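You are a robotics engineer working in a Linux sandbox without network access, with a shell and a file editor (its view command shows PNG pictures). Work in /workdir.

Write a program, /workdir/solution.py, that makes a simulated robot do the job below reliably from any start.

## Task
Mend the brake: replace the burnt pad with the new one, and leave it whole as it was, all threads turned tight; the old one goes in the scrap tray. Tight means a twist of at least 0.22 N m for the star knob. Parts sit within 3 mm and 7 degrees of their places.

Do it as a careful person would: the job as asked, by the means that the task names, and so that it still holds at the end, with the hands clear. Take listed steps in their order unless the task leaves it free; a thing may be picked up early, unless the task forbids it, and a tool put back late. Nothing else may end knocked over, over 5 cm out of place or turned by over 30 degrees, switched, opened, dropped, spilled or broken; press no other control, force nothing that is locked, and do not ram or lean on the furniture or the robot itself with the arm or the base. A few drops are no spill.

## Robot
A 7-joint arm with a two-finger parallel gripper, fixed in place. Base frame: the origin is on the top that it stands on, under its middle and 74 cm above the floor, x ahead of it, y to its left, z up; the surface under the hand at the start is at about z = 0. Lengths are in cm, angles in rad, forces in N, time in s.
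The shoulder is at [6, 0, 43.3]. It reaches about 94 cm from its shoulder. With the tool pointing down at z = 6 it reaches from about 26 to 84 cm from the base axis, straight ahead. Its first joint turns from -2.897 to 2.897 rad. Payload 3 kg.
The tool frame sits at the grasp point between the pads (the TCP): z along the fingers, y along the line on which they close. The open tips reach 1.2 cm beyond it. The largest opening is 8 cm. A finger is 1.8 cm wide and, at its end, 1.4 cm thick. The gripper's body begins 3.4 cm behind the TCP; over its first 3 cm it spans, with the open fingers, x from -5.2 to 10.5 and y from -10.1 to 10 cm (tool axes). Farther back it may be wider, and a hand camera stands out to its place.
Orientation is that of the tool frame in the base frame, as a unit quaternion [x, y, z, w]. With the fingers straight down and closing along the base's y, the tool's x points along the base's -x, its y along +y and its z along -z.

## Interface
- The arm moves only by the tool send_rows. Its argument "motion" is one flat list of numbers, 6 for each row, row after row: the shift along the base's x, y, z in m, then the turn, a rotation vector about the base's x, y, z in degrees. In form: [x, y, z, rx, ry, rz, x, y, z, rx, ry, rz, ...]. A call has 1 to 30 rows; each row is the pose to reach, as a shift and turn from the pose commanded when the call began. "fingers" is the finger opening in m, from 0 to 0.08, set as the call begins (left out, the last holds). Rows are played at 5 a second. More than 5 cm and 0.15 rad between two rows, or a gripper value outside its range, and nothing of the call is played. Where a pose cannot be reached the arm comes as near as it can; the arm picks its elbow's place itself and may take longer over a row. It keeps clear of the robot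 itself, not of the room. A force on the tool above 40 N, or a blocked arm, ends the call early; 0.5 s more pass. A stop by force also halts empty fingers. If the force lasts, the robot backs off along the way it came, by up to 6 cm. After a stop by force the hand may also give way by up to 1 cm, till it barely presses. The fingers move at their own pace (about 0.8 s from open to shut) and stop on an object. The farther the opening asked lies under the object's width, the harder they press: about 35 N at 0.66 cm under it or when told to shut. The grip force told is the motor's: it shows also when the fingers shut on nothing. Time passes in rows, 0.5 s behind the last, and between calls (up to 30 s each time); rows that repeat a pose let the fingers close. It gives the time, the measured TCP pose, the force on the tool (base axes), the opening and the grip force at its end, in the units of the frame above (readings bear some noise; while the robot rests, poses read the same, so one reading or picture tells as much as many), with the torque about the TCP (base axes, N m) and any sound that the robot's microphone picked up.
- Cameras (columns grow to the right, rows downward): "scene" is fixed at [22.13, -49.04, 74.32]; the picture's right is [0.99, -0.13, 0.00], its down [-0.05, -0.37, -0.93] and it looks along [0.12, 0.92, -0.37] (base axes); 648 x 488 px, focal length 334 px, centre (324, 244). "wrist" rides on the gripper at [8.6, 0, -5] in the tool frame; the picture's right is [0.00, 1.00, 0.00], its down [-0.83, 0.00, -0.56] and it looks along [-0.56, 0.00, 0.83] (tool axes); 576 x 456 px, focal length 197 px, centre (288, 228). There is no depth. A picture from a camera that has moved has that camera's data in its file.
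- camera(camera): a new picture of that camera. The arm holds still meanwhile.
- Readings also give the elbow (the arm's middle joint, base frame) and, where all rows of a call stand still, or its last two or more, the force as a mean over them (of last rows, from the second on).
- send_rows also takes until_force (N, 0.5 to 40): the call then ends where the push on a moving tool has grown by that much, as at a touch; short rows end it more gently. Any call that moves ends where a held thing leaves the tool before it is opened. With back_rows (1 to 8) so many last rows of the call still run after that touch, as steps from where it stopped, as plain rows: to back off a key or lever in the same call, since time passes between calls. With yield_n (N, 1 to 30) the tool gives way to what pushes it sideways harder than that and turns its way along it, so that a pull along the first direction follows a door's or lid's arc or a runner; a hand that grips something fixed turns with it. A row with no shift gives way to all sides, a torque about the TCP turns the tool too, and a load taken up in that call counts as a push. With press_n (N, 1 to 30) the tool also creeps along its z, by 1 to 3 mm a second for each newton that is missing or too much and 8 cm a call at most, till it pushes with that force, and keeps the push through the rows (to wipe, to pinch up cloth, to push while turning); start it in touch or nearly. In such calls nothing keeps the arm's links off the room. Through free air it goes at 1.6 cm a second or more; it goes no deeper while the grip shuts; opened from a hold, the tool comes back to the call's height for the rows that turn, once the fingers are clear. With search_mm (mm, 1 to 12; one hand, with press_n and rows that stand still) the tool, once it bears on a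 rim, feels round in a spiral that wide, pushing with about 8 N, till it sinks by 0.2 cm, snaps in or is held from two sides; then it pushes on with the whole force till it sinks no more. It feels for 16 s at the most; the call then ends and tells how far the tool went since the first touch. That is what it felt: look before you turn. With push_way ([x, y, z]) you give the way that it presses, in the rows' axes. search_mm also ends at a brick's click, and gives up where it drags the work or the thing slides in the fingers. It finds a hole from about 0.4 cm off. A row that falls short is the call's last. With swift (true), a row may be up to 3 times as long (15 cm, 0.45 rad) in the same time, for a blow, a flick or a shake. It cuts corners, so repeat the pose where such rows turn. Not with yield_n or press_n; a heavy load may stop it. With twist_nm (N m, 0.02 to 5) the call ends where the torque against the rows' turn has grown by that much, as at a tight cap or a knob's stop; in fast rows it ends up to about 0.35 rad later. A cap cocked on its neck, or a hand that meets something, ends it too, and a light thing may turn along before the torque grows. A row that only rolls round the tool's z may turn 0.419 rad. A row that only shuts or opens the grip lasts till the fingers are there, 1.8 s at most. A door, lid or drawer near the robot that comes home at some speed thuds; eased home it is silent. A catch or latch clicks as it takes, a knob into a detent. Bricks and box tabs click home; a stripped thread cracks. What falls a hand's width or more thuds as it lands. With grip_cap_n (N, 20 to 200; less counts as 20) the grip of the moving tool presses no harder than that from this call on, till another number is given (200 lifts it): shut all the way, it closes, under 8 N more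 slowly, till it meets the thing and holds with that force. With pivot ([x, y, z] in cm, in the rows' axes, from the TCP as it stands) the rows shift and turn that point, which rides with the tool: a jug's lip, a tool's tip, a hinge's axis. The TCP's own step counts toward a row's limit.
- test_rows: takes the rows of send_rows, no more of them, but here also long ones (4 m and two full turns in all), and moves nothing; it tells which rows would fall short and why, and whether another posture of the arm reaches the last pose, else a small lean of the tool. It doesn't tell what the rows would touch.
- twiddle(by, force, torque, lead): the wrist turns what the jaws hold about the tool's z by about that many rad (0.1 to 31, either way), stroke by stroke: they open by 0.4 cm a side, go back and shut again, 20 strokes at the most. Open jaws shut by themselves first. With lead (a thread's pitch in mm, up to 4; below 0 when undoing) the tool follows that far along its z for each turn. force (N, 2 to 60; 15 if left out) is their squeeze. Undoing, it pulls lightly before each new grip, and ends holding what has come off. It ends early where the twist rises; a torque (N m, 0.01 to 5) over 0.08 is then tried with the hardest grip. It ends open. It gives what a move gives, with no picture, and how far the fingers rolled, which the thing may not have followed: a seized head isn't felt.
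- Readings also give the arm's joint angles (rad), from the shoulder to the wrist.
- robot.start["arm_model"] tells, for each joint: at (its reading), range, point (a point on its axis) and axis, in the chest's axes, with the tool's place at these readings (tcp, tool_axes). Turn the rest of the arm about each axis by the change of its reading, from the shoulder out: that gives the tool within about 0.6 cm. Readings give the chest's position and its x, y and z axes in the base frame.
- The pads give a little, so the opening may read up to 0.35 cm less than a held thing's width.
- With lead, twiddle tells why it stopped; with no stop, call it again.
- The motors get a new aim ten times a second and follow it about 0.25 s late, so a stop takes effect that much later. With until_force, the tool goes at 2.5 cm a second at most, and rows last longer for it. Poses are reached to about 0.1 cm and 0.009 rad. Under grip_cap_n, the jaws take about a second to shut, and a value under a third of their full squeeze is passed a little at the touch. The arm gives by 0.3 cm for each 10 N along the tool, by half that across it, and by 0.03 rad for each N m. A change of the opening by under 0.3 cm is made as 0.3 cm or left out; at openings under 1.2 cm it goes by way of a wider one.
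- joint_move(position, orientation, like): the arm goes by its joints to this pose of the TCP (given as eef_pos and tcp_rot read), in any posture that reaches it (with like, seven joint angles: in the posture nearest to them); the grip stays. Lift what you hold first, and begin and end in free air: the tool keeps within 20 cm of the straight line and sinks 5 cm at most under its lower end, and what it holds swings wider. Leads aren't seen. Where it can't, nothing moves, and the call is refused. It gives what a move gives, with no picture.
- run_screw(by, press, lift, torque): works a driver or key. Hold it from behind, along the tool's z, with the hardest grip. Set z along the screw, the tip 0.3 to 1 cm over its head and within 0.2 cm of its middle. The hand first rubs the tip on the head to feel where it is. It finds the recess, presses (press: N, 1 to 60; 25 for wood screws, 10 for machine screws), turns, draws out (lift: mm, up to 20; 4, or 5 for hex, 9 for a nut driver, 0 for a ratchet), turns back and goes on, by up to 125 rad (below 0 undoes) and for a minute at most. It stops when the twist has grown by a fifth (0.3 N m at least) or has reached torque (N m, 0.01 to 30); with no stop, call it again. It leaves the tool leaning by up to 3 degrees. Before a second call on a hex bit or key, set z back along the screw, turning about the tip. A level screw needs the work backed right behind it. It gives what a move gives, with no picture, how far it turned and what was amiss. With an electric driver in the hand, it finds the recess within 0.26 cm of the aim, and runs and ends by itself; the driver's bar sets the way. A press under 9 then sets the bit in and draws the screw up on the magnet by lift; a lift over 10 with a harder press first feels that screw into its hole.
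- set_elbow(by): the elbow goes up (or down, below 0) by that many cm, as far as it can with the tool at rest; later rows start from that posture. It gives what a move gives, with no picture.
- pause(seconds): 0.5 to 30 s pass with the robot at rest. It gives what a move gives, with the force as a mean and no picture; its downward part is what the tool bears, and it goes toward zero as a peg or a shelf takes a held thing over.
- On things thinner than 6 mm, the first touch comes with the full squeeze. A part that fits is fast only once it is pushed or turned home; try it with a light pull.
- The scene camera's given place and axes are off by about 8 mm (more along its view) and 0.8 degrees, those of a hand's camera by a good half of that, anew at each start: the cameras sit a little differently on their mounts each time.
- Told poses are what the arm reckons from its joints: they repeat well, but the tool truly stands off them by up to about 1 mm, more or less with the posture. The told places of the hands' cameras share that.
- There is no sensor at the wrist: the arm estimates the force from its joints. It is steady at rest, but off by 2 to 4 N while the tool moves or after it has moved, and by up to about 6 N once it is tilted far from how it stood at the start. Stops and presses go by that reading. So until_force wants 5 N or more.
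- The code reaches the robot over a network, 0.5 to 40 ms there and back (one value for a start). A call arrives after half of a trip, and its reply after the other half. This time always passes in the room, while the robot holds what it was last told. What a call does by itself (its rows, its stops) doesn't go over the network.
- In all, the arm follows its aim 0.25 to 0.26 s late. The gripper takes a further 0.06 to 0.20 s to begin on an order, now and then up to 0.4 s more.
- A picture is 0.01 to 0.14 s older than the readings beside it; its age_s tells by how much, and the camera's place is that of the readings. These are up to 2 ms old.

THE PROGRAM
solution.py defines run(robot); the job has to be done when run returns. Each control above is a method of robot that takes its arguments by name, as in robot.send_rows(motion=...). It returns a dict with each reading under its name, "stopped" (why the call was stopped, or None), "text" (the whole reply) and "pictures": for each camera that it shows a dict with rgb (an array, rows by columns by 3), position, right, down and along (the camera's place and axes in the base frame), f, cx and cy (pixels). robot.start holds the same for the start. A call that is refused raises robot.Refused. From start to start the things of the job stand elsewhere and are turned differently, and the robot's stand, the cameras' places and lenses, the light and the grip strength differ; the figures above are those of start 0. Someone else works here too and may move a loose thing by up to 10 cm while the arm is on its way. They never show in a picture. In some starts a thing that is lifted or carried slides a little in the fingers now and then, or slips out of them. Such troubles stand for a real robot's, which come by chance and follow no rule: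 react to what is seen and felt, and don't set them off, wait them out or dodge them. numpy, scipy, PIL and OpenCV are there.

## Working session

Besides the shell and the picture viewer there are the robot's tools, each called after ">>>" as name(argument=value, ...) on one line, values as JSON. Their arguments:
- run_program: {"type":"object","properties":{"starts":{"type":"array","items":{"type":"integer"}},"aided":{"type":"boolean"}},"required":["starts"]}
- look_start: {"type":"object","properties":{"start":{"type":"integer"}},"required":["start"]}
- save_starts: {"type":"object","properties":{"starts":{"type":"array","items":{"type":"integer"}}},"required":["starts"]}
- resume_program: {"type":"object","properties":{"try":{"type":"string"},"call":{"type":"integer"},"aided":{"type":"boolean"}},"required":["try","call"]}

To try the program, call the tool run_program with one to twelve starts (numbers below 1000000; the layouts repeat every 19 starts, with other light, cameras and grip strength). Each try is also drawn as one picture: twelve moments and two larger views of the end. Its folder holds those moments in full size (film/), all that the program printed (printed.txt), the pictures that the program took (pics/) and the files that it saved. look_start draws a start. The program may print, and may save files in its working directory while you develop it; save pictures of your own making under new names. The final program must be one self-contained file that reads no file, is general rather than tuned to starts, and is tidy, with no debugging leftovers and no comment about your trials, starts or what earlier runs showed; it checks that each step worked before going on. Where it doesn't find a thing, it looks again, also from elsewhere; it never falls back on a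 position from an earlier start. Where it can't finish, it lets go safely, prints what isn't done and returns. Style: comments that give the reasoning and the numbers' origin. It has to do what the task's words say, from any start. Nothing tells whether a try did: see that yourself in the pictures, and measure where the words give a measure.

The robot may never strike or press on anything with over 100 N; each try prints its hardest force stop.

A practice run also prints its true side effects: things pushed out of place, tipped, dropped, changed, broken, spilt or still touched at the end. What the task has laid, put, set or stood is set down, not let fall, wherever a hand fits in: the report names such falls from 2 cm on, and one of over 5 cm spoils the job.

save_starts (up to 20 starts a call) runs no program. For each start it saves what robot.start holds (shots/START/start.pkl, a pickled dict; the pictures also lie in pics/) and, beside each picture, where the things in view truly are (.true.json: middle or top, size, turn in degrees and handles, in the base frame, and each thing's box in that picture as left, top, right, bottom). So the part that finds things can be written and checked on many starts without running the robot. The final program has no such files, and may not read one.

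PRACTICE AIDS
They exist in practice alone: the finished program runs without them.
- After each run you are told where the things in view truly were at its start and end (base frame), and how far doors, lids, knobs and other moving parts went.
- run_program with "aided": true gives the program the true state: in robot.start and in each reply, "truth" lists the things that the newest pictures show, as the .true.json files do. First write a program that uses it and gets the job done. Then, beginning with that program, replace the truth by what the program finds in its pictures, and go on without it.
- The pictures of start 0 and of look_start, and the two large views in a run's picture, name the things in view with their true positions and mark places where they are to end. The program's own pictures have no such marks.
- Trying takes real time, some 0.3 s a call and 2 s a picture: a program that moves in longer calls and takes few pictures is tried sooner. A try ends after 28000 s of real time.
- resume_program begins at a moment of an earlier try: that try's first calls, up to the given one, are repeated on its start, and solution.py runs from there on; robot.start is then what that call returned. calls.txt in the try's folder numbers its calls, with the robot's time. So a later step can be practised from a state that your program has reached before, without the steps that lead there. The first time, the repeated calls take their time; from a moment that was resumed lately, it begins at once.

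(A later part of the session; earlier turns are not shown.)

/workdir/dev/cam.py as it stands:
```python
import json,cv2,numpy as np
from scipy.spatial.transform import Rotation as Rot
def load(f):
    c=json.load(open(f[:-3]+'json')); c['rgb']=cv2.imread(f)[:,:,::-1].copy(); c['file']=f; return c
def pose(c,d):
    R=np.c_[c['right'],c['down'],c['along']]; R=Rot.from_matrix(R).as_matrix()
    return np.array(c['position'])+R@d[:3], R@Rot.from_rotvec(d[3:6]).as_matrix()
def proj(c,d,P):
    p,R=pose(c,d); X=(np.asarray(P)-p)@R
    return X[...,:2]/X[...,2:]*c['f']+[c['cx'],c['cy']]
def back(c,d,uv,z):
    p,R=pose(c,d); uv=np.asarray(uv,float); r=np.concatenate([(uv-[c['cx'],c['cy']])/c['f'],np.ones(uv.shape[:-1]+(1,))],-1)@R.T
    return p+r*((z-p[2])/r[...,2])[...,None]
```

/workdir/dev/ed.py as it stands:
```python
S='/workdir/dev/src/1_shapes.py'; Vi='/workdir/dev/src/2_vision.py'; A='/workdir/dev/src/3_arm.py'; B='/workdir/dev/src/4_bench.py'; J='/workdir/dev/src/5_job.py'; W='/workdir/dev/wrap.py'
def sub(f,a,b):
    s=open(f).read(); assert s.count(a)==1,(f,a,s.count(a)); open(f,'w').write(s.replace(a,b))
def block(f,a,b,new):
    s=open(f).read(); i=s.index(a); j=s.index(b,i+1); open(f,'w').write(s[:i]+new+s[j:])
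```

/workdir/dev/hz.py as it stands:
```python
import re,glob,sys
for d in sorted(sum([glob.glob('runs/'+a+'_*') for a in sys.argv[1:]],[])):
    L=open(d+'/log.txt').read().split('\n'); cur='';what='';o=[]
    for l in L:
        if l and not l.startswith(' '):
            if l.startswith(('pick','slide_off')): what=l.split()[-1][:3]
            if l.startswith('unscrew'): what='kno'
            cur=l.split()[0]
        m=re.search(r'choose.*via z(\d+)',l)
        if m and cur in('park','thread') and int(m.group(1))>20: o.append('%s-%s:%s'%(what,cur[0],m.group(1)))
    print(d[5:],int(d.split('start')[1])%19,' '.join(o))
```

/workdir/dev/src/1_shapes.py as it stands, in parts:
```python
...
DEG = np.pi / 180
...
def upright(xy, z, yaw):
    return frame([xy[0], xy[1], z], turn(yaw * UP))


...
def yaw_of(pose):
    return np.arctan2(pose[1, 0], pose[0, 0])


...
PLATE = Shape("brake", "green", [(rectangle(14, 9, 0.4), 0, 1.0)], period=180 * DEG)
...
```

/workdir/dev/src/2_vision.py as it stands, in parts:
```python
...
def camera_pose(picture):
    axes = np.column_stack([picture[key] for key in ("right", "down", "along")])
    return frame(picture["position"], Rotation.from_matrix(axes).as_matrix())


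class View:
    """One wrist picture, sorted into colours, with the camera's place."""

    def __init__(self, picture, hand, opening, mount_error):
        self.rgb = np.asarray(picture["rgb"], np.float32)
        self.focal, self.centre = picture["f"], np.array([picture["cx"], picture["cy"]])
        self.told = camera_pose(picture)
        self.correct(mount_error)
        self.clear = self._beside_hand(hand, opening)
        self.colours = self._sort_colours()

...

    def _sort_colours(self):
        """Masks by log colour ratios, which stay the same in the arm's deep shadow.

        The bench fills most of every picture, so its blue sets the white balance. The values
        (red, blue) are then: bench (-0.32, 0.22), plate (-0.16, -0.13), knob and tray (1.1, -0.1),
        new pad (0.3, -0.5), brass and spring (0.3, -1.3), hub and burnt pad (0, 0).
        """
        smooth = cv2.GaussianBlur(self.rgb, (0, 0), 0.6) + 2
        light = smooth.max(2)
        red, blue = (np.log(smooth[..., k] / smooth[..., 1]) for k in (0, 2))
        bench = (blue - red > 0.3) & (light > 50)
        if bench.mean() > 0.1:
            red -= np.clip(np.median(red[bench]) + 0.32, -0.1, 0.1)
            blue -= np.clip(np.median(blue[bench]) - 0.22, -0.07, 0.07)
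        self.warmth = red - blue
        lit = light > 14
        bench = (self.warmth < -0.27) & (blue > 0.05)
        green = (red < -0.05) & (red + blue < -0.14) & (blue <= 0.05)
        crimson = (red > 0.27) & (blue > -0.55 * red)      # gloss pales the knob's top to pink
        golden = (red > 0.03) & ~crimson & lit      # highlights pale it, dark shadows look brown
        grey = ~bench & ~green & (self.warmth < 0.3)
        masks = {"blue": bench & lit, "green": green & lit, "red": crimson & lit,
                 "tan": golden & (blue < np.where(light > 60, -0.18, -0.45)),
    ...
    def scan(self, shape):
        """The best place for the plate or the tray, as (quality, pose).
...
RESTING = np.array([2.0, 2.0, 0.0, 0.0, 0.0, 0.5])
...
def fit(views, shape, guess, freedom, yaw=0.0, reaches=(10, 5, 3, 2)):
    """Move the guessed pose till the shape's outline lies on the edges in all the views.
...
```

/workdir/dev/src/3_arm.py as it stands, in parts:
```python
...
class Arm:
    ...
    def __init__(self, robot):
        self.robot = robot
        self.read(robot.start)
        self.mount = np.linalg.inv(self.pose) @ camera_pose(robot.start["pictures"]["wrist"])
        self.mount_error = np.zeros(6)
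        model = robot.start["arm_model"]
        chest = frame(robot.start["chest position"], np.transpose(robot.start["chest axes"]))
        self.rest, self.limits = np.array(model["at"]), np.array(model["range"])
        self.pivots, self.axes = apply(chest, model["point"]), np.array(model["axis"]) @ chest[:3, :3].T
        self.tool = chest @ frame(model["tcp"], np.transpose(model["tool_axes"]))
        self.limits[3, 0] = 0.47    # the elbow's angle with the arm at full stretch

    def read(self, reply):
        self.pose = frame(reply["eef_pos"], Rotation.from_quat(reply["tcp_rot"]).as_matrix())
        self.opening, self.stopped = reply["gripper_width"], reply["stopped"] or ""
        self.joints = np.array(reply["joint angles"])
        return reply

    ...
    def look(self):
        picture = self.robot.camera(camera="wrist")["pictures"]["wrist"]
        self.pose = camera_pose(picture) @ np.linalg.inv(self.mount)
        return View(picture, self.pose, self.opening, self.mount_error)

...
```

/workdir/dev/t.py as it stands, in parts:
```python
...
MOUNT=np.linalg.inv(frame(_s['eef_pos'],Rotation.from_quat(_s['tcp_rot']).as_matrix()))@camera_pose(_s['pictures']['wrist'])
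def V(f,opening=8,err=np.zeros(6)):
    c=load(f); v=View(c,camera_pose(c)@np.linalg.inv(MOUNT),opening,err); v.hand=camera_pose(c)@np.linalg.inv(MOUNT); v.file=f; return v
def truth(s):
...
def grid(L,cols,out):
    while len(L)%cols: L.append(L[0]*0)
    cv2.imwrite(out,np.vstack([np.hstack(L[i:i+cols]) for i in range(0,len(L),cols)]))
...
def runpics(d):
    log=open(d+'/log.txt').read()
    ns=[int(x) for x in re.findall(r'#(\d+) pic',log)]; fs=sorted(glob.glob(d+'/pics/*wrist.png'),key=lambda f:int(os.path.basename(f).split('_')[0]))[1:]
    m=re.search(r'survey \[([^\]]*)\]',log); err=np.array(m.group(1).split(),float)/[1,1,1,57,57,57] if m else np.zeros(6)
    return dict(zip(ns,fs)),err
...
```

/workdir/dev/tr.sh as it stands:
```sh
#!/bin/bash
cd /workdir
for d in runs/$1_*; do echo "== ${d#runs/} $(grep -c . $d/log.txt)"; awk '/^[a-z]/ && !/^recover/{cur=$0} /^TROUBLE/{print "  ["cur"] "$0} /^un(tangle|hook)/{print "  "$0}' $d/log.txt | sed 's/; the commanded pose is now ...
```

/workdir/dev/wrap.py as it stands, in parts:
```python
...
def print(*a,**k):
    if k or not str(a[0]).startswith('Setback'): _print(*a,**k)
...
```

>>> run_program(starts=[2039,2040,2041,2042,2043,2045,2046,2047,2048,2049,2050,2051], aided=true)

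```text
start 2039: the program ran to its end; ended at 132 s after 108 calls; force stops 0; side effects: none; picture: runs/060_start2039/film.png
truly, at the start (base frame, cm): new pad middle [27.1, -46.0, 0.5], turned -83.0 degrees; brake hub middle [31.5, -39.2, 5.6], turned 135.0 degrees; brass thrust ring middle [31.5, -39.2, 7.7], turned 135.0 degrees; yellow spring middle [31.5, -39.2, 9.8], turned 135.0 degrees; star knob middle [31.5, -39.2, 12.6], turned 135.0 degrees; burnt pad middle [31.5, -39.2, 3.4], turned 135.0 degrees; scrap tray top [9.2, -23.3, 0.3], turned -45.0 degrees; leaflet middle [17.4, -75.0, 13.3], turned 137.0 degrees; scrap tray middle [9.2, -23.3, 1.5], turned 135.0 degrees
truly, at the end (base frame, cm): new pad middle [27.1, -46.0, 0.5], turned -83.0 degrees; brake hub middle [31.5, -39.2, 5.6], turned 135.0 degrees; star knob middle [31.5, -39.2, 12.6], turned 135.0 degrees; scrap tray top [9.2, -23.3, 0.3], turned -45.0 degrees; trial roll middle [-38.2, -31.1, 4.9], turned 165.0 degrees
Not done: the burnt pad is still on the brake

start 2040: the program ran to its end; ended at 937 s after 359 calls; force stops 0; side effects: none; picture: runs/060_start2040/film.png
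truly, at the start (base frame, cm): new pad middle [49.6, 45.4, 0.5], turned 165.0 degrees; brake hub middle [46.3, 24.4, 5.6], turned -135.0 degrees; brass thrust ring middle [46.3, 24.4, 7.7], turned -135.0 degrees; yellow spring middle [46.3, 24.4, 9.8], turned -135.0 degrees; star knob middle [46.3, 24.4, 12.6], turned -135.0 degrees; burnt pad middle [46.3, 24.4, 3.4], turned -135.0 degrees; scrap tray top [30.4, 2.1, 0.3], turned 45.0 degrees; scrap tray middle [30.4, 2.1, 1.5], turned -135.0 degrees; leaflet middle [81.8, 21.8, 13.3], turned -148.0 degrees
truly, at the end (base frame, cm): new pad middle [46.3, 24.4, 3.4], turned -47.0 degrees; brake hub middle [46.4, 24.4, 5.6], turned -135.0 degrees; brass thrust ring middle [46.3, 24.4, 7.7], turned -135.0 degrees; yellow spring middle [46.3, 24.4, 9.8], turned 176.0 degrees; star knob middle [46.3, 24.4, 12.6], turned -137.0 degrees; burnt pad middle [30.5, 2.2, 0.9], turned 70.0 degrees; scrap tray top [30.4, 2.1, 0.3], turned 45.0 degrees; leaflet middle [81.8, 21.8, 13.3], turned -148.0 degrees; scrap tray middle [30.4, 2.1, 1.5], turned -135.0 degrees
The brake is mended.

start 2041: the program ran to its end; ended at 916 s after 343 calls; force stops 0; side effects: none; picture: runs/060_start2041/film.png
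truly, at the start (base frame, cm): new pad middle [15.6, 68.4, 0.5], turned -23.0 degrees; brake hub middle [20.5, 55.0, 5.6], turned -90.0 degrees; brass thrust ring middle [20.5, 55.0, 7.7], turned -90.0 degrees; yellow spring middle [20.5, 55.0, 9.8], turned -90.0 degrees; star knob middle [20.5, 55.0, 12.6], turned -90.0 degrees; burnt pad middle [20.5, 55.0, 3.4], turned -90.0 degrees; scrap tray top [25.0, 28.0, 0.3], turned 90.0 degrees; scrap tray middle [25.0, 28.0, 1.5], turned -90.0 degrees
truly, at the end (base frame, cm): new pad middle [20.5, 55.0, 3.4], turned -89.0 degrees; brake hub middle [20.5, 55.0, 5.6], turned -90.0 degrees; brass thrust ring middle [20.5, 55.0, 7.7], turned -90.0 degrees; yellow spring middle [20.5, 55.0, 9.8], turned -107.0 degrees; star knob middle [20.5, 55.0, 12.6], turned 81.0 degrees; burnt pad middle [25.0, 28.1, 0.9], turned 30.0 degrees; scrap tray top [25.0, 28.0, 0.3], turned 90.0 degrees; leaflet middle [44.6, 78.2, 13.3], turned -91.0 degrees; scrap tray middle [25.0, 28.0, 1.5], turned -90.0 degrees
The brake is mended.

start 2042: the program ran to its end; ended at 922 s after 343 calls; force stops 0; side effects: none; picture: runs/060_start2042/film.png
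truly, at the start (base frame, cm): new pad middle [4.1, 70.1, 0.5], turned -57.0 degrees; brake hub middle [20.5, 55.0, 5.6], turned -90.0 degrees; star knob middle [20.5, 55.0, 12.6], turned -90.0 degrees; scrap tray top [25.0, 28.0, 0.3], turned 90.0 degrees; scrap tray middle [25.0, 28.0, 1.5], turned -90.0 degrees
truly, at the end (base frame, cm): brake hub middle [20.6, 55.0, 5.6], turned -88.0 degrees; star knob middle [20.5, 55.0, 12.6], turned -151.0 degrees; burnt pad middle [24.9, 28.2, 0.9], turned -176.0 degrees; scrap tray top [25.0, 28.0, 0.3], turned 90.0 degrees; leaflet middle [54.8, 69.6, 13.3], turned -88.0 degrees; scrap tray middle [25.0, 28.0, 1.5], turned -90.0 degrees
The brake is mended.

start 2043: the program ran to its end; ended at 943 s after 347 calls; force stops 0; side effects: none; picture: runs/060_start2043/film.png
truly, at the start (base frame, cm): new pad middle [18.5, 71.7, 0.5], turned 33.0 degrees; brake hub middle [20.5, 50.0, 5.6], turned -90.0 degrees; brass thrust ring middle [20.5, 50.0, 7.7], turned -90.0 degrees; yellow spring middle [20.5, 50.0, 9.8], turned -90.0 degrees; star knob middle [20.5, 50.0, 12.6], turned -90.0 degrees; burnt pad middle [20.5, 50.0, 3.4], turned -90.0 degrees; scrap tray top [25.0, 23.0, 0.3], turned 90.0 degrees
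truly, at the end (base frame, cm): new pad middle [20.5, 50.0, 3.4], turned -180.0 degrees; brake hub middle [20.5, 50.0, 5.6], turned -91.0 degrees; yellow spring middle [20.5, 50.1, 9.8], turned -80.0 degrees; star knob middle [20.5, 50.0, 12.6], turned -95.0 degrees; burnt pad middle [25.8, 23.1, 0.9], turned 41.0 degrees; scrap tray top [25.0, 23.0, 0.3], turned 90.0 degrees; leaflet middle [51.4, 65.9, 13.3], turned -81.0 degrees; scrap tray middle [25.0, 23.0, 1.5], turned -90.0 degrees
The brake is mended.

start 2045: the program ran to its end; ended at 918 s after 351 calls; force stops 0; side effects: none; picture: runs/060_start2045/film.png
truly, at the start (base frame, cm): new pad middle [29.9, 48.6, 0.5], turned 122.0 degrees; brake hub middle [10.5, 50.0, 5.6], turned -90.0 degrees; brass thrust ring middle [10.5, 50.0, 7.7], turned -90.0 degrees; yellow spring middle [10.5, 50.0, 9.8], turned -90.0 degrees; star knob middle [10.5, 50.0, 12.6], turned -90.0 degrees; burnt pad middle [10.5, 50.0, 3.4], turned -90.0 degrees; scrap tray top [15.0, 23.0, 0.3], turned 90.0 degrees
truly, at the end (base frame, cm): star knob middle [10.5, 50.0, 12.6], turned -140.0 degrees; burnt pad middle [14.9, 26.1, 0.9], turned -151.0 degrees; scrap tray top [14.9, 23.0, 0.3], turned 90.0 degrees; scrap tray middle [14.9, 23.0, 1.5], turned -90.0 degrees
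The brake is mended.

start 2046: the program ran to its end; ended at 937 s after 365 calls; force stops 0; side effects: none; picture: runs/060_start2046/film.png
truly, at the start (base frame, cm): new pad middle [54.1, -9.8, 0.5], turned -31.0 degrees; brake hub middle [55.0, -20.5, 5.6], turned -180.0 degrees; brass thrust ring middle [55.0, -20.5, 7.7], turned -180.0 degrees; yellow spring middle [55.0, -20.5, 9.8], turned -180.0 degrees; star knob middle [55.0, -20.5, 12.6], turned -180.0 degrees; burnt pad middle [55.0, -20.5, 3.4], turned -180.0 degrees; scrap tray top [28.0, -25.0, 0.3], turned 0.0 degrees; scrap tray middle [28.0, -25.0, 1.5], turned 180.0 degrees
truly, at the end (base frame, cm): new pad middle [55.0, -20.5, 3.4], turned 0.0 degrees; brake hub middle [55.1, -20.5, 5.6], turned 31.0 degrees; brass thrust ring middle [55.0, -20.5, 7.7], turned -165.0 degrees; yellow spring middle [55.0, -20.4, 9.8], turned -178.0 degrees; star knob middle [55.0, -20.5, 12.6], turned 174.0 degrees; burnt pad middle [28.0, -24.9, 0.9], turned 132.0 degrees; scrap tray top [28.0, -25.0, 0.3], turned 0.0 degrees; leaflet middle [80.7, -50.5, 13.3], turned 163.0 degrees; scrap tray middle [28.0, -25.0, 1.5], turned 180.0 degrees
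The brake is mended.

start 2047: the program ran to its end; ended at 871 s after 331 calls; force stops 0; side effects: none; picture: runs/060_start2047/film.png
truly, at the start (base frame, cm): new pad middle [30.4, 18.6, 0.5], turned -138.0 degrees; brake hub middle [55.0, 15.5, 5.6], turned 0.0 degrees; brass thrust ring middle [55.0, 15.5, 7.7], turned 0.0 degrees; yellow spring middle [55.0, 15.5, 9.8], turned 0.0 degrees; star knob middle [55.0, 15.5, 12.6], turned 0.0 degrees; burnt pad middle [55.0, 15.5, 3.4], turned 0.0 degrees; scrap tray top [82.0, 20.0, 0.3], turned 180.0 degrees
truly, at the end (base frame, cm): new pad middle [55.0, 15.4, 3.4], turned -180.0 degrees; brake hub middle [55.0, 15.5, 5.6], turned 15.0 degrees; yellow spring middle [55.1, 15.5, 9.8], turned 0.0 degrees; star knob middle [55.0, 15.5, 12.6], turned 152.0 degrees; burnt pad middle [82.0, 20.0, 0.9], turned 52.0 degrees; scrap tray top [82.0, 20.0, 0.3], turned 180.0 degrees; scrap tray middle [82.0, 20.0, 1.5], turned 0.0 degrees; leaflet middle [40.4, 50.2, 13.3], turned 18.0 degrees
The brake is mended.

start 2048: the program ran to its end; ended at 1002 s after 445 calls; force stops 0; side effects: none; picture: runs/060_start2048/film.png
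truly, at the start (base frame, cm): new pad middle [23.5, 52.3, 0.5], turned -3.0 degrees; brake hub middle [10.5, 55.0, 5.6], turned -90.0 degrees; yellow spring middle [10.5, 55.0, 9.8], turned -90.0 degrees; star knob middle [10.5, 55.0, 12.6], turned -90.0 degrees; scrap tray top [15.0, 28.0, 0.3], turned 90.0 degrees; trial roll middle [54.0, 0.0, 4.9], turned -60.0 degrees
truly, at the end (base frame, cm): brake hub middle [10.5, 55.0, 5.6], turned -135.0 degrees; yellow spring middle [10.5, 54.9, 9.8], turned 148.0 degrees; star knob middle [10.5, 55.0, 12.6], turned -142.0 degrees; burnt pad middle [15.0, 28.6, 0.9], turned -19.0 degrees; scrap tray top [15.0, 28.0, 0.3], turned 90.0 degrees; scrap tray middle [15.0, 28.0, 1.5], turned -90.0 degrees; leaflet middle [40.0, 83.3, 13.3], turned -79.0 degrees
The brake is mended.

start 2049: the program ran to its end; ended at 963 s after 381 calls; force stops 0; side effects: none; picture: runs/060_start2049/film.png
truly, at the start (base frame, cm): new pad middle [19.2, 68.4, 0.5], turned -7.0 degrees; brake hub middle [15.5, 55.0, 5.6], turned -90.0 degrees; yellow spring middle [15.5, 55.0, 9.8], turned -90.0 degrees; star knob middle [15.5, 55.0, 12.6], turned -90.0 degrees; scrap tray top [20.0, 28.0, 0.3], turned 90.0 degrees; scrap tray middle [20.0, 28.0, 1.5], turned -90.0 degrees
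truly, at the end (base frame, cm): brake hub middle [15.5, 55.0, 5.6], turned -92.0 degrees; yellow spring middle [15.5, 55.1, 9.8], turned -90.0 degrees; star knob middle [15.5, 55.0, 12.6], turned -151.0 degrees; burnt pad middle [20.6, 28.2, 0.9], turned 119.0 degrees; scrap tray top [20.0, 28.0, 0.3], turned 90.0 degrees; scrap tray middle [20.0, 28.0, 1.5], turned -90.0 degrees
The brake is mended.

start 2050: the program ran to its end; ended at 873 s after 342 calls; force stops 0; side effects: none; picture: runs/060_start2050/film.png
truly, at the start (base frame, cm): new pad middle [68.9, 33.1, 0.5], turned -164.0 degrees; brake hub middle [39.2, 24.4, 5.6], turned -135.0 degrees; brass thrust ring middle [39.2, 24.4, 7.7], turned -135.0 degrees; yellow spring middle [39.2, 24.4, 9.8], turned -135.0 degrees; star knob middle [39.2, 24.4, 12.6], turned -135.0 degrees; burnt pad middle [39.2, 24.4, 3.4], turned -135.0 degrees; scrap tray top [23.3, 2.1, 0.3], turned 45.0 degrees; scrap tray middle [23.3, 2.1, 1.5], turned -135.0 degrees
truly, at the end (base frame, cm): new pad middle [39.3, 24.5, 3.4], turned 136.0 degrees; brake hub middle [39.3, 24.4, 5.6], turned -135.0 degrees; brass thrust ring middle [39.3, 24.4, 7.7], turned -135.0 degrees; yellow spring middle [39.3, 24.4, 9.8], turned -136.0 degrees; star knob middle [39.2, 24.4, 12.6], turned 172.0 degrees; burnt pad middle [24.3, 2.2, 0.9], turned 104.0 degrees; scrap tray top [23.4, 2.2, 0.3], turned 45.0 degrees; scrap tray middle [23.4, 2.2, 1.5], turned -135.0 degrees
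The brake is mended.

start 2051: the program ran to its end; ended at 957 s after 343 calls; force stops 0; side effects: none; picture: runs/060_start2051/film.png
truly, at the start (base frame, cm): new pad middle [27.2, 73.1, 0.5], turned -112.0 degrees; brake hub middle [15.5, 55.0, 5.6], turned -90.0 degrees; yellow spring middle [15.5, 55.0, 9.8], turned -90.0 degrees; star knob middle [15.5, 55.0, 12.6], turned -90.0 degrees; scrap tray top [20.0, 28.0, 0.3], turned 90.0 degrees; trial roll middle [59.0, 0.0, 4.9], turned -60.0 degrees
truly, at the end (base frame, cm): brake hub middle [15.4, 55.0, 5.6], turned -92.0 degrees; yellow spring middle [15.5, 55.0, 9.8], turned -90.0 degrees; star knob middle [15.5, 55.0, 12.6], turned 38.0 degrees; burnt pad middle [20.7, 28.1, 0.9], turned 120.0 degrees; scrap tray top [20.0, 28.0, 0.3], turned 90.0 degrees; scrap tray middle [20.0, 28.0, 1.5], turned -90.0 degrees; leaflet middle [48.9, 78.9, 13.3], turned -84.0 degrees
The brake is mended.
```

```bash
cd /workdir; dev/tr.sh 060; grep -h check_seat runs/060*/log.txt | awk '{print $2,$(NF-2)}' | sort | uniq -c
```

```text
060_start2039  [survey] the brake was not found (last support 0.13);  [survey] the brake was not found (last support 0.08);  [survey] the brake was not found (last support 0.10);  untangle;  [survey] the brake was not found (last support 0.17);  [survey] the brake was not found (last support 0.05);
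060_start2040  [pick star knob] the star knob is not where it was (last support 0.00);
060_start2041
060_start2042
060_start2043
060_start2045  unhook;
060_start2046
060_start2047
060_start2048  [thread] SLIP;  [thread] SLIP;  [thread] SLIP;
060_start2049  [thread] SLIP;
060_start2050
060_start2051
060_start2040 7 pad-t:24;060_start2041 8 hub-t:21;060_start2042 9 pad-t:28 hub-t:21;060_start2048 15 hub-t:21;060_start2051 18 pad-t:24;
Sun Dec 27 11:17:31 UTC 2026
     11 hub 5.6]
     11 new 3.5]
     11 spring 9.8]
     11 thrust 7.8]
```

```bash
cd /workdir; head -22 runs/060_start2045/log.txt | cut -c1-170; head -16 runs/060_start2039/log.txt | cut -c1-170; cat > dev/t37.py <<'E'
exec(open('/workdir/dev/t.py').read())
P,_=runpics('runs/060_start2039'); L=[]
for n in sorted(P)[:2]:
    v=V(P[n]); q,p=v.scan(PLATE); print(n,q,p[:3,3],yaw_of(p)/DEG)
    true=upright((31.5,-39.2),0,45*DEG)
    print([ (round(fit([v],PLATE,upright((31.5,-39.2),0,a*DEG),RESTING)[1],2)) for a in (45,135)])
    m=np.dstack([v.colours['blue']*200,v.colours['green']*255,v.colours['red']*255]).astype('u1')
    L+=[np.uint8(v.rgb[:,:,::-1]),m]
grid(L,2,'pics/a.png')
E
python3 dev/t37.py
```

```text
survey
   #4 test (row 15: the arm would meet the robot's body; short by 2.2 cm and 0.07 rad; another posture
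unhook
   #8 test (row 13: the arm would meet the robot's body; short by 1.8 cm and 0.035 rad; another postur
   #12 test (row 15: the arm would meet the robot's body; short by 1.6 cm and 0.017 rad; another postur
   #16 test (row 14: joint 1, 2 at its end (1 is at the shoulder); short by 8.0 cm and 0.244 rad; anoth
   #19 joint_move t18 [25.99, 34.64, 43.96] F [0.2, 1.5, 0.3] w 8.01 0.0   [ 1.02 -0.46  0.02  2.51  0.01  1.09 -0.01]
   #20 joint_move t19 [12.91, 39.34, 43.97] F [1.0, 0.3, 0.4] w 8.01 0.1   [ 1.39 -0.46  0.01  2.52  0.    1.09  0.  ]
   #21 pic
   choose [15.51 49.37 40.34] tw-84 yaw-5 p30 cost 0.00 (best 0.00) via z44
   #26 pic
   choose [10.59 50.53 32.02] tw0 yaw85 p0 cost 0.00 (best 0.00) via z40
   #31 pic
   choose [ 5.48 50.33 40.34] tw84 yaw175 p30 cost 0.00 (best 0.00) via z40
   #36 pic
   #37 set_elbow t40 [5.4, 50.32, 40.35] F [0.8, 0.8, 0.8] w 8.01 0.0   [ 1.37 -0.02  0.38  2.18 -0.54  1.19 -1.05]
   choose [10.23 49.21 32.02] tw165 yaw-110 p0 cost 0.00 (best 0.00) via z40
   #42 pic
   choose [ 8.37 51.38 32.33] tw57 yaw145 p45 cost 0.00 (best 0.00) via z32
   #47 pic
   survey [0.02 0.59 0.01 0.   0.08 0.02] plate [10.43 50.19 -0.  ] y89.9 t0.0 tray [14.96 23.04  0.  ] y89.5 t0.0 ['[29.99 48.77  0.  ] y31.2 t0.0']
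unscrew
survey
   #3 joint_move t4 [12.94, -39.41, 43.96] F [-0.9, -0.8, -0.6] w 8.0 0.1   [-1.36 -0.46 -0.03  2.52 -0.01  1.08  0.01]
   #4 joint_move t4 [12.94, -39.42, 43.96] F [-0.8, -0.8, -0.5] w 8.0 0.0   [-1.36 -0.46 -0.03  2.52 -0.01  1.08  0.01]
   #5 pic
   #6 joint_move t7 [40.61, -19.98, 43.98] F [0.8, -1.2, -0.5] w 8.0 0.1   [-0.52 -0.46  0.    2.52 -0.01  1.09  0.01]
   #7 pic
   #8 joint_move t11 [-19.73, -30.61, 43.96] F [0.3, -0.4, -1.1] w 8.0 0.1   [-2.2  -0.46 -0.06  2.52 -0.03  1.09  0.02]
   #9 pic
   #10 joint_move t16 [43.59, 13.7, 43.99] F [0.3, -0.2, -0.8] w 8.0 0.0   [ 0.33 -0.46  0.02  2.52  0.01  1.08 -0.  ]
   #11 pic
   #12 joint_move t21 [-23.49, -27.02, 43.99] F [0.5, -1.4, -0.1] w 8.0 0.0   [-2.33 -0.46 -0.06  2.52 -0.03  1.09  0.03]
   #13 pic
   #15 test (row 24: the arm would meet the robot's body; short by 2.5 cm and 3.77 rad; another posture
   #16 joint_move t22 [-23.49, -27.02, 43.99] F [0.5, -1.4, -0.2] w 8.0 0.1   [-2.33 -0.46 -0.07  2.52 -0.03  1.09  0.03]
   #17 pic
TROUBLE the brake was not found (last support 0.13)
5 0.0025953662 [  2.59 -63.35   0.  ] -4.09945255445625
[0.03, 0.24]
7 0.0040648617 [  7.07 -63.57   0.  ] 97.58387738730266
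[0.31, 0.55]
```

View /workdir/pics/a.png

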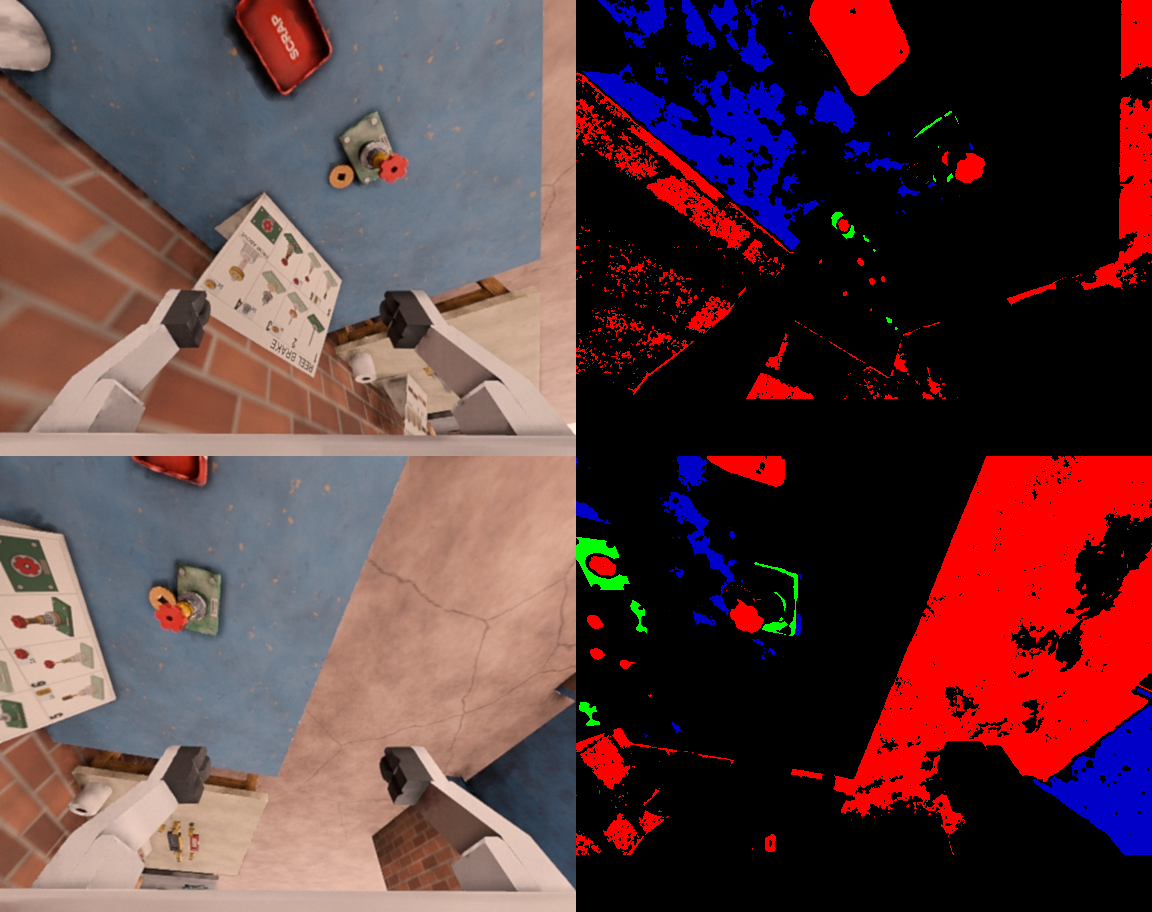

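```bash
cd /workdir; cat > dev/t38.py <<'E'
exec(open('/workdir/dev/t.py').read())
def stats(f):
    rgb=cv2.GaussianBlur(cv2.imread(f)[:,:,::-1].astype('f4'),(0,0),0.6)+2
    r,b=(np.log(rgb[...,k]/rgb[...,1]) for k in (0,2)); L=rgb.max(2)
    hand=(slice(442,456),slice(100,476))
    m=(b-r>0.1)&(L>50); m[400:]=False
    return np.median(r[hand]),np.median(b[hand]),np.median(L[hand]),np.median(r[m]) if m.any() else 0,np.median(b[m]) if m.any() else 0,m.mean()
R=[];N=[]
for f in glob.glob('shots/*/pics/000_wrist.png')+glob.glob('runs/0[56]*/pics/000_wrist.png'):
    R.append(stats(f)); N.append(f.split('/')[1])
R=np.array(R); ok=R[:,5]>0.1
print(len(R),ok.sum()); print(np.percentile(R[ok],[0,5,50,95,100],axis=0))
print('bench-hand',np.percentile(R[ok][:,3:5]-R[ok][:,:2],[0,5,50,95,100],axis=0))
for k in np.argsort(R[:,3]-R[:,4])[::-1][:8]: print(N[k],R[k])
for k in np.argsort(R[:,3]-R[:,4])[:3]: print(N[k],R[k])
for d in ('runs/060_start2039','runs/060_start2040','runs/060_start2041'):
    S=np.array([stats(f) for f in sorted(glob.glob(d+'/pics/*wrist.png'))]); print(d); print(np.percentile(S,[0,10,50,90,100],axis=0))
E
python3 dev/t38.py
```

```text
192 192
[[ -0.12  -0.25 103.4   -0.45   0.11   0.25]
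 [ -0.04  -0.03 144.2   -0.42   0.16   0.3 ]
 [ -0.     0.02 203.73  -0.33   0.23   0.4 ]
 [  0.06   0.06 247.14  -0.22   0.29   0.55]
 [  0.45   0.09 256.72  -0.11   0.32   0.61]]
bench-hand [[-0.69  0.15]
 [-0.39  0.17]
 [-0.33  0.21]
 [-0.25  0.25]
 [-0.16  0.44]]
060_start2039 [  0.18  -0.07 162.55  -0.11   0.13   0.35]
1003 [  0.39  -0.22 176.52  -0.16   0.14   0.29]
24 [ -0.    -0.   256.72  -0.16   0.16   0.35]
2114 [  0.    -0.05 210.28  -0.23   0.11   0.49]
2103 [  0.03  -0.05 198.53  -0.24   0.11   0.35]
058_start2021 [  0.05  -0.01 227.06  -0.2    0.16   0.43]
1073 [  0.06  -0.03 143.16  -0.22   0.15   0.5 ]
059_start2033 [  0.04  -0.02 238.45  -0.22   0.16   0.27]
36 [ -0.06   0.07 191.75  -0.45   0.32   0.49]
1048 [ -0.02   0.05 205.37  -0.44   0.32   0.48]
1046 [ -0.02   0.08 209.7   -0.4    0.31   0.53]
runs/060_start2039
[[  0.14  -0.07 162.55  -0.13   0.1    0.19]
 [  0.14  -0.07 174.56  -0.13   0.1    0.19]
 [  0.15  -0.07 211.38  -0.11   0.13   0.23]
 [  0.17  -0.07 231.54  -0.09   0.13   0.4 ]
 [  0.18  -0.07 247.76  -0.09   0.14   0.4 ]]
runs/060_start2040
[[ -0.    -0.11  83.64  -0.35   0.22   0.38]
 [  0.01  -0.03 116.78  -0.34   0.22   0.46]
 [  0.03   0.01 150.45  -0.33   0.23   0.57]
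 [  0.15   0.02 218.46  -0.31   0.24   0.68]
 [  0.26   0.03 245.67  -0.29   0.24   0.75]]
runs/060_start2041
[[ -0.03  -0.02  95.2   -0.43   0.23   0.43]
 [ -0.03   0.02 124.13  -0.4    0.24   0.5 ]
 [ -0.     0.04 164.71  -0.36   0.25   0.64]
 [  0.05   0.05 215.24  -0.33   0.28   0.7 ]
 [  0.18   0.07 242.6   -0.31   0.29   0.81]]
```

```bash
cd /workdir; python3 - <<'E'
exec(open('dev/ed.py').read())
sub(Vi,'''class View:
''','''def colour_ratios(rgb):
    """Log of red and of blue over green, which stay the same in the arm's deep shadow, and the brightness."""
    smooth = cv2.GaussianBlur(np.asarray(rgb, np.float32), (0, 0), 0.6) + 2
    return np.log(smooth[..., 0] / smooth[..., 1]), np.log(smooth[..., 2] / smooth[..., 1]), smooth.max(2)


def colour_cast(red, blue, light, least):
    """How far the bench's ratios lie off their usual values; bench is what is bluer than `least`."""
    bench = (blue - red > least) & (light > 50)
    if bench.mean() < 0.1:
        return np.zeros(2)
    return np.array([np.median(red[bench]) + 0.32, np.median(blue[bench]) - 0.22])


class View:
''')
sub(Vi,"def __init__(self, picture, hand, opening, mount_error):","def __init__(self, picture, hand, opening, mount_error, cast):")
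sub(Vi,"self.colours = self._sort_colours()","self.colours = self._sort_colours(cast)")
block(Vi,"    def _sort_colours(self):","        self.warmth = red - blue",'''    def _sort_colours(self, cast):
        """A mask for each colour, after a white balance on the bench, which fills much of every picture.

        The camera's `cast` does most of that, and this picture the rest. The ratios (red, blue) are
        then: bench (-0.32, 0.22), plate (-0.16, -0.13), knob and tray (1.1, -0.1), new pad
        (0.3, -0.5), brass and spring (0.3, -1.3), hub and burnt pad (0, 0).
        """
        red, blue, light = colour_ratios(self.rgb)
        rest = colour_cast(red - cast[0], blue - cast[1], light, 0.3)
        shift = np.float32(cast + np.clip(rest, [-0.1, -0.07], [0.1, 0.07]))
        red, blue = red - shift[0], blue - shift[1]
''')
sub(A,'''        self.mount = np.linalg.inv(self.pose) @ camera_pose(robot.start["pictures"]["wrist"])
''','''        picture = robot.start["pictures"]["wrist"]
        self.cast = colour_cast(*colour_ratios(picture["rgb"]), 0.1)    # the hand starts over the bench
        self.mount = np.linalg.inv(self.pose) @ camera_pose(picture)
''')
sub(A,"return View(picture, self.pose, self.opening, self.mount_error)","return View(picture, self.pose, self.opening, self.mount_error, self.cast)")
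sub('/workdir/dev/t.py',"v=View(c,camera_pose(c)@np.linalg.inv(MOUNT),opening,err);","v=View(c,camera_pose(c)@np.linalg.inv(MOUNT),opening,err,colour_cast(*colour_ratios(load(os.path.dirname(f)+'/000_wrist.png')['rgb']),0.1));")
E
python3 dev/t37.py; python3 - <<'E'
exec(open('/workdir/dev/t.py').read())
R=[]
for f in glob.glob('shots/*/pics/000_wrist.png'):
    r,b,l=colour_ratios(load(f)['rgb']); c=colour_cast(r,b,l,0.1); R.append(np.r_[c,colour_cast(r-c[0],b-c[1],l,0.3)])
print(np.percentile(R,[0,5,50,95,100],axis=0))
E
```

```text
5 0.30653802 [ 32.29 -38.74   0.  ] 135.29867663050092
[0.12, 0.73]
7 0.44402656 [ 31.34 -38.9    0.  ] 134.9335730815758
[0.39, 0.83]
[[-0.12 -0.11 -0.18 -0.  ]
 [-0.1  -0.06 -0.02  0.  ]
 [-0.01  0.01 -0.    0.  ]
 [ 0.09  0.07 -0.    0.01]
 [ 0.16  0.09  0.    0.03]]
```

View /workdir/pics/a.png

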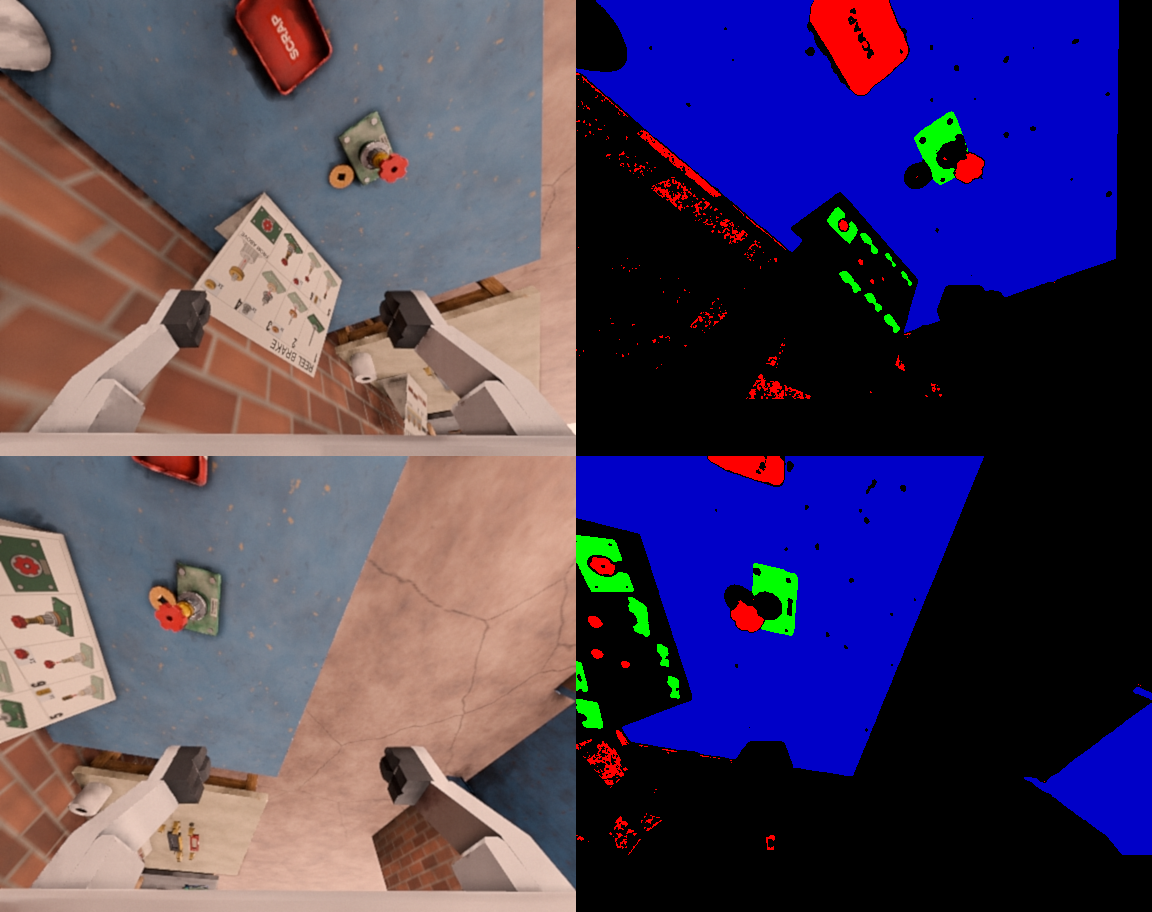

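```bash
cd /workdir; ls; ls dev; wc -l dev/src/*; cat dev/build.sh; cat dev/src/1_shapes.py
```

```text
dev
ov.py
pics
runs
shots
solution.py
start0
build.sh
cam.py
col.py
d7.npy
e1.py
e10.py
e11.py
e2.py
e3.py
e4.py
e5.py
e6.py
e7.py
e8.py
e9.py
ed.py
hz.py
kin.py
lg.sh
lib0.py
mont.py
ortho.py
slips.py
src
t.py
t1.py
t2.py
t20.py
t21.py
t22.py
t23.py
t24.py
t25.py
t26.py
t3.py
t30.py
t31.py
t32.py
t33.py
t34.py
t35.py
t36.py
t37.py
t38.py
t4.py
t5.py
t6.py
t7.py
tr.sh
wrap.py
x1.py
x2.py
  136 dev/src/1_shapes.py
  334 dev/src/2_vision.py
  262 dev/src/3_arm.py
  162 dev/src/4_bench.py
  874 dev/src/5_job.py
 1768 total
#!/bin/bash
cd /workdir; cat dev/src/*.py > solution.py
[ "$1" = clean ] || cat dev/wrap.py >> solution.py
python3 -c "import ast;ast.parse(open('solution.py').read())" && wc -l solution.py
"""Mend the reel brake: swap the burnt pad for the new one and build the stack up again.

From the top the spindle carries the star knob, the spring, the thrust ring, the hub and the
pad. The first four are taken off and stood on the bench, the burnt pad goes to the scrap tray,
the new pad goes on, and the four return in reverse order; the knob is screwed down to a torque.

Everything is found with the wrist camera, by fitting the outlines of known shapes. Every loose
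thing is looked at just before it is taken, and again in the hand before it is put anywhere.

Lengths are in cm, angles in rad, forces in N. A pose is a 4 x 4 matrix in the base frame.
"""
from dataclasses import dataclass, replace

import cv2
import numpy as np
from scipy.optimize import least_squares
from scipy.spatial import cKDTree
from scipy.spatial.transform import Rotation

DEG = np.pi / 180
UP = np.array([0.0, 0.0, 1.0])


class Trouble(Exception):
    """A step did not work out; it may be tried again after a fresh look."""


# ---------------------------------------------------------------------------------------------
# Geometry
# ---------------------------------------------------------------------------------------------

def turn(vector):
    return Rotation.from_rotvec(vector).as_matrix()


def frame(position, rotation):
    pose = np.eye(4)
    pose[:3, :3], pose[:3, 3] = rotation, position
    return pose


def upright(xy, z, yaw):
    return frame([xy[0], xy[1], z], turn(yaw * UP))


def apply(pose, points):
    return np.asarray(points) @ pose[:3, :3].T + pose[:3, 3]


def heading(yaw):
    return np.array([np.cos(yaw), np.sin(yaw), 0.0])


def wrap(angle, period=2 * np.pi):
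    return (angle + period / 2) % period - period / 2


def yaw_of(pose):
    return np.arctan2(pose[1, 0], pose[0, 0])


def tilt_of(pose):
    return np.arccos(np.clip(pose[2, 2], -1, 1))


def gap(a, b):
    """Level distance between two points."""
    return float(np.hypot(a[0] - b[0], a[1] - b[1]))


# ---------------------------------------------------------------------------------------------
# The things. Their sizes were measured in close pictures and between the jaws.
# ---------------------------------------------------------------------------------------------

def circle(radius, count=48):
    angle = np.arange(count) * 2 * np.pi / count
    return radius * np.c_[np.cos(angle), np.sin(angle)]


def rectangle(length, width, corner, count=30):
    """Outline of a rectangle whose corners are cut off by `corner`."""
    sides = []
    for k, (out, along) in enumerate([(length, width), (width, length)] * 2):
        side = np.c_[np.full(count, out / 2), np.linspace(-1, 1, count) * (along / 2 - corner)]
        sides.append(side @ turn(k * 90 * DEG * UP)[:2, :2].T)
    return np.vstack(sides)


def star():
    """The knob: six lobes of radius 2.4, two of them on its y axis, between V notches."""
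    angle = np.arange(90) * 4 * DEG
    radius = np.minimum(2.4, 1.8 + 0.6 * abs(wrap(angle, 60 * DEG)) / (14 * DEG))
    return radius[:, None] * circle(1, 90)


@dataclass(eq=False)
class Shape:
    """A pile of flat slabs about the z axis, with the origin in the middle of the underside."""
    name: str
    colour: str
    slabs: list                 # (outline, lowest z, highest z)
    hole: np.ndarray = None     # outline of the hole that runs through all slabs
    period: float = 0.0         # the turn about z after which it looks the same; 0 if round
    rests: tuple = (0.0,)       # tilts of its axis at which it can lie on the bench
    seat: float = 0.0           # height of its underside in the finished brake
    width: float = 0.0          # its width between the jaws
    grip: float = 0.0           # height of the lowest finger corner over its underside

    def __post_init__(self):
        self.points = np.vstack([np.c_[outline, np.full(len(outline), z)]
                                 for outline, low, high in self.slabs for z in (low, high)])
        self.height = self.points[:, 2].max()
        self.radius = np.hypot(*self.points[:, :2].T).max()
        self.extent = self.points[:, :2].max(0)     # half its length and width
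        self.middle = self.height / 2 * UP


SQUARE_HOLE = rectangle(1.9, 1.9, 0.1, 8)
KNOB = Shape("star knob", "red", [(circle(1.1, 24), 0, 1.0), (star(), 1.0, 2.5)], circle(0.55, 16),
             60 * DEG, (0, 40 * DEG, 90 * DEG, 180 * DEG), seat=11.4, width=4.8, grip=0.8)
SPRING = Shape("spring", "coil", [(circle(1.0), 0, 3.2), (circle(1.16), 0.2, 3.0)],
               rests=(0, 90 * DEG), seat=8.2, width=2.4, grip=0.6)
RING = Shape("thrust ring", "yellow", [(circle(1.6), 0, 0.9)], circle(0.66, 24),
             seat=7.3, width=3.2, grip=0.12)
HUB = Shape("hub", "grey", [(circle(2.9), 0, 0.8), (circle(1.87), 0.8, 3.4)], circle(0.68, 24),
            rests=(0, 111 * DEG, 180 * DEG), seat=3.9, width=3.8, grip=1.1)
NEW_PAD = Shape("new pad", "tan", [(circle(2.9), 0, 0.9)], SQUARE_HOLE, 90 * DEG,
                seat=3.0, width=5.8, grip=0.12)
OLD_PAD = replace(NEW_PAD, name="burnt pad", colour="black", slabs=[(circle(2.85), 0, 0.8)],
                  hole=None, period=0.0)    # its hole is as dark as the rest
PLATE = Shape("brake", "green", [(rectangle(14, 9, 0.4), 0, 1.0)], period=180 * DEG)
TRAY = Shape("scrap tray", "red", [(rectangle(14, 11, 1.2), 0, 3.0)], period=180 * DEG)

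TRAY_FLOOR, TRAY_WALL = 0.3, 0.6
BOSS_RADIUS, SPINDLE_RADIUS, SPINDLE_TOP = 2.45, 0.6, 12.7
```

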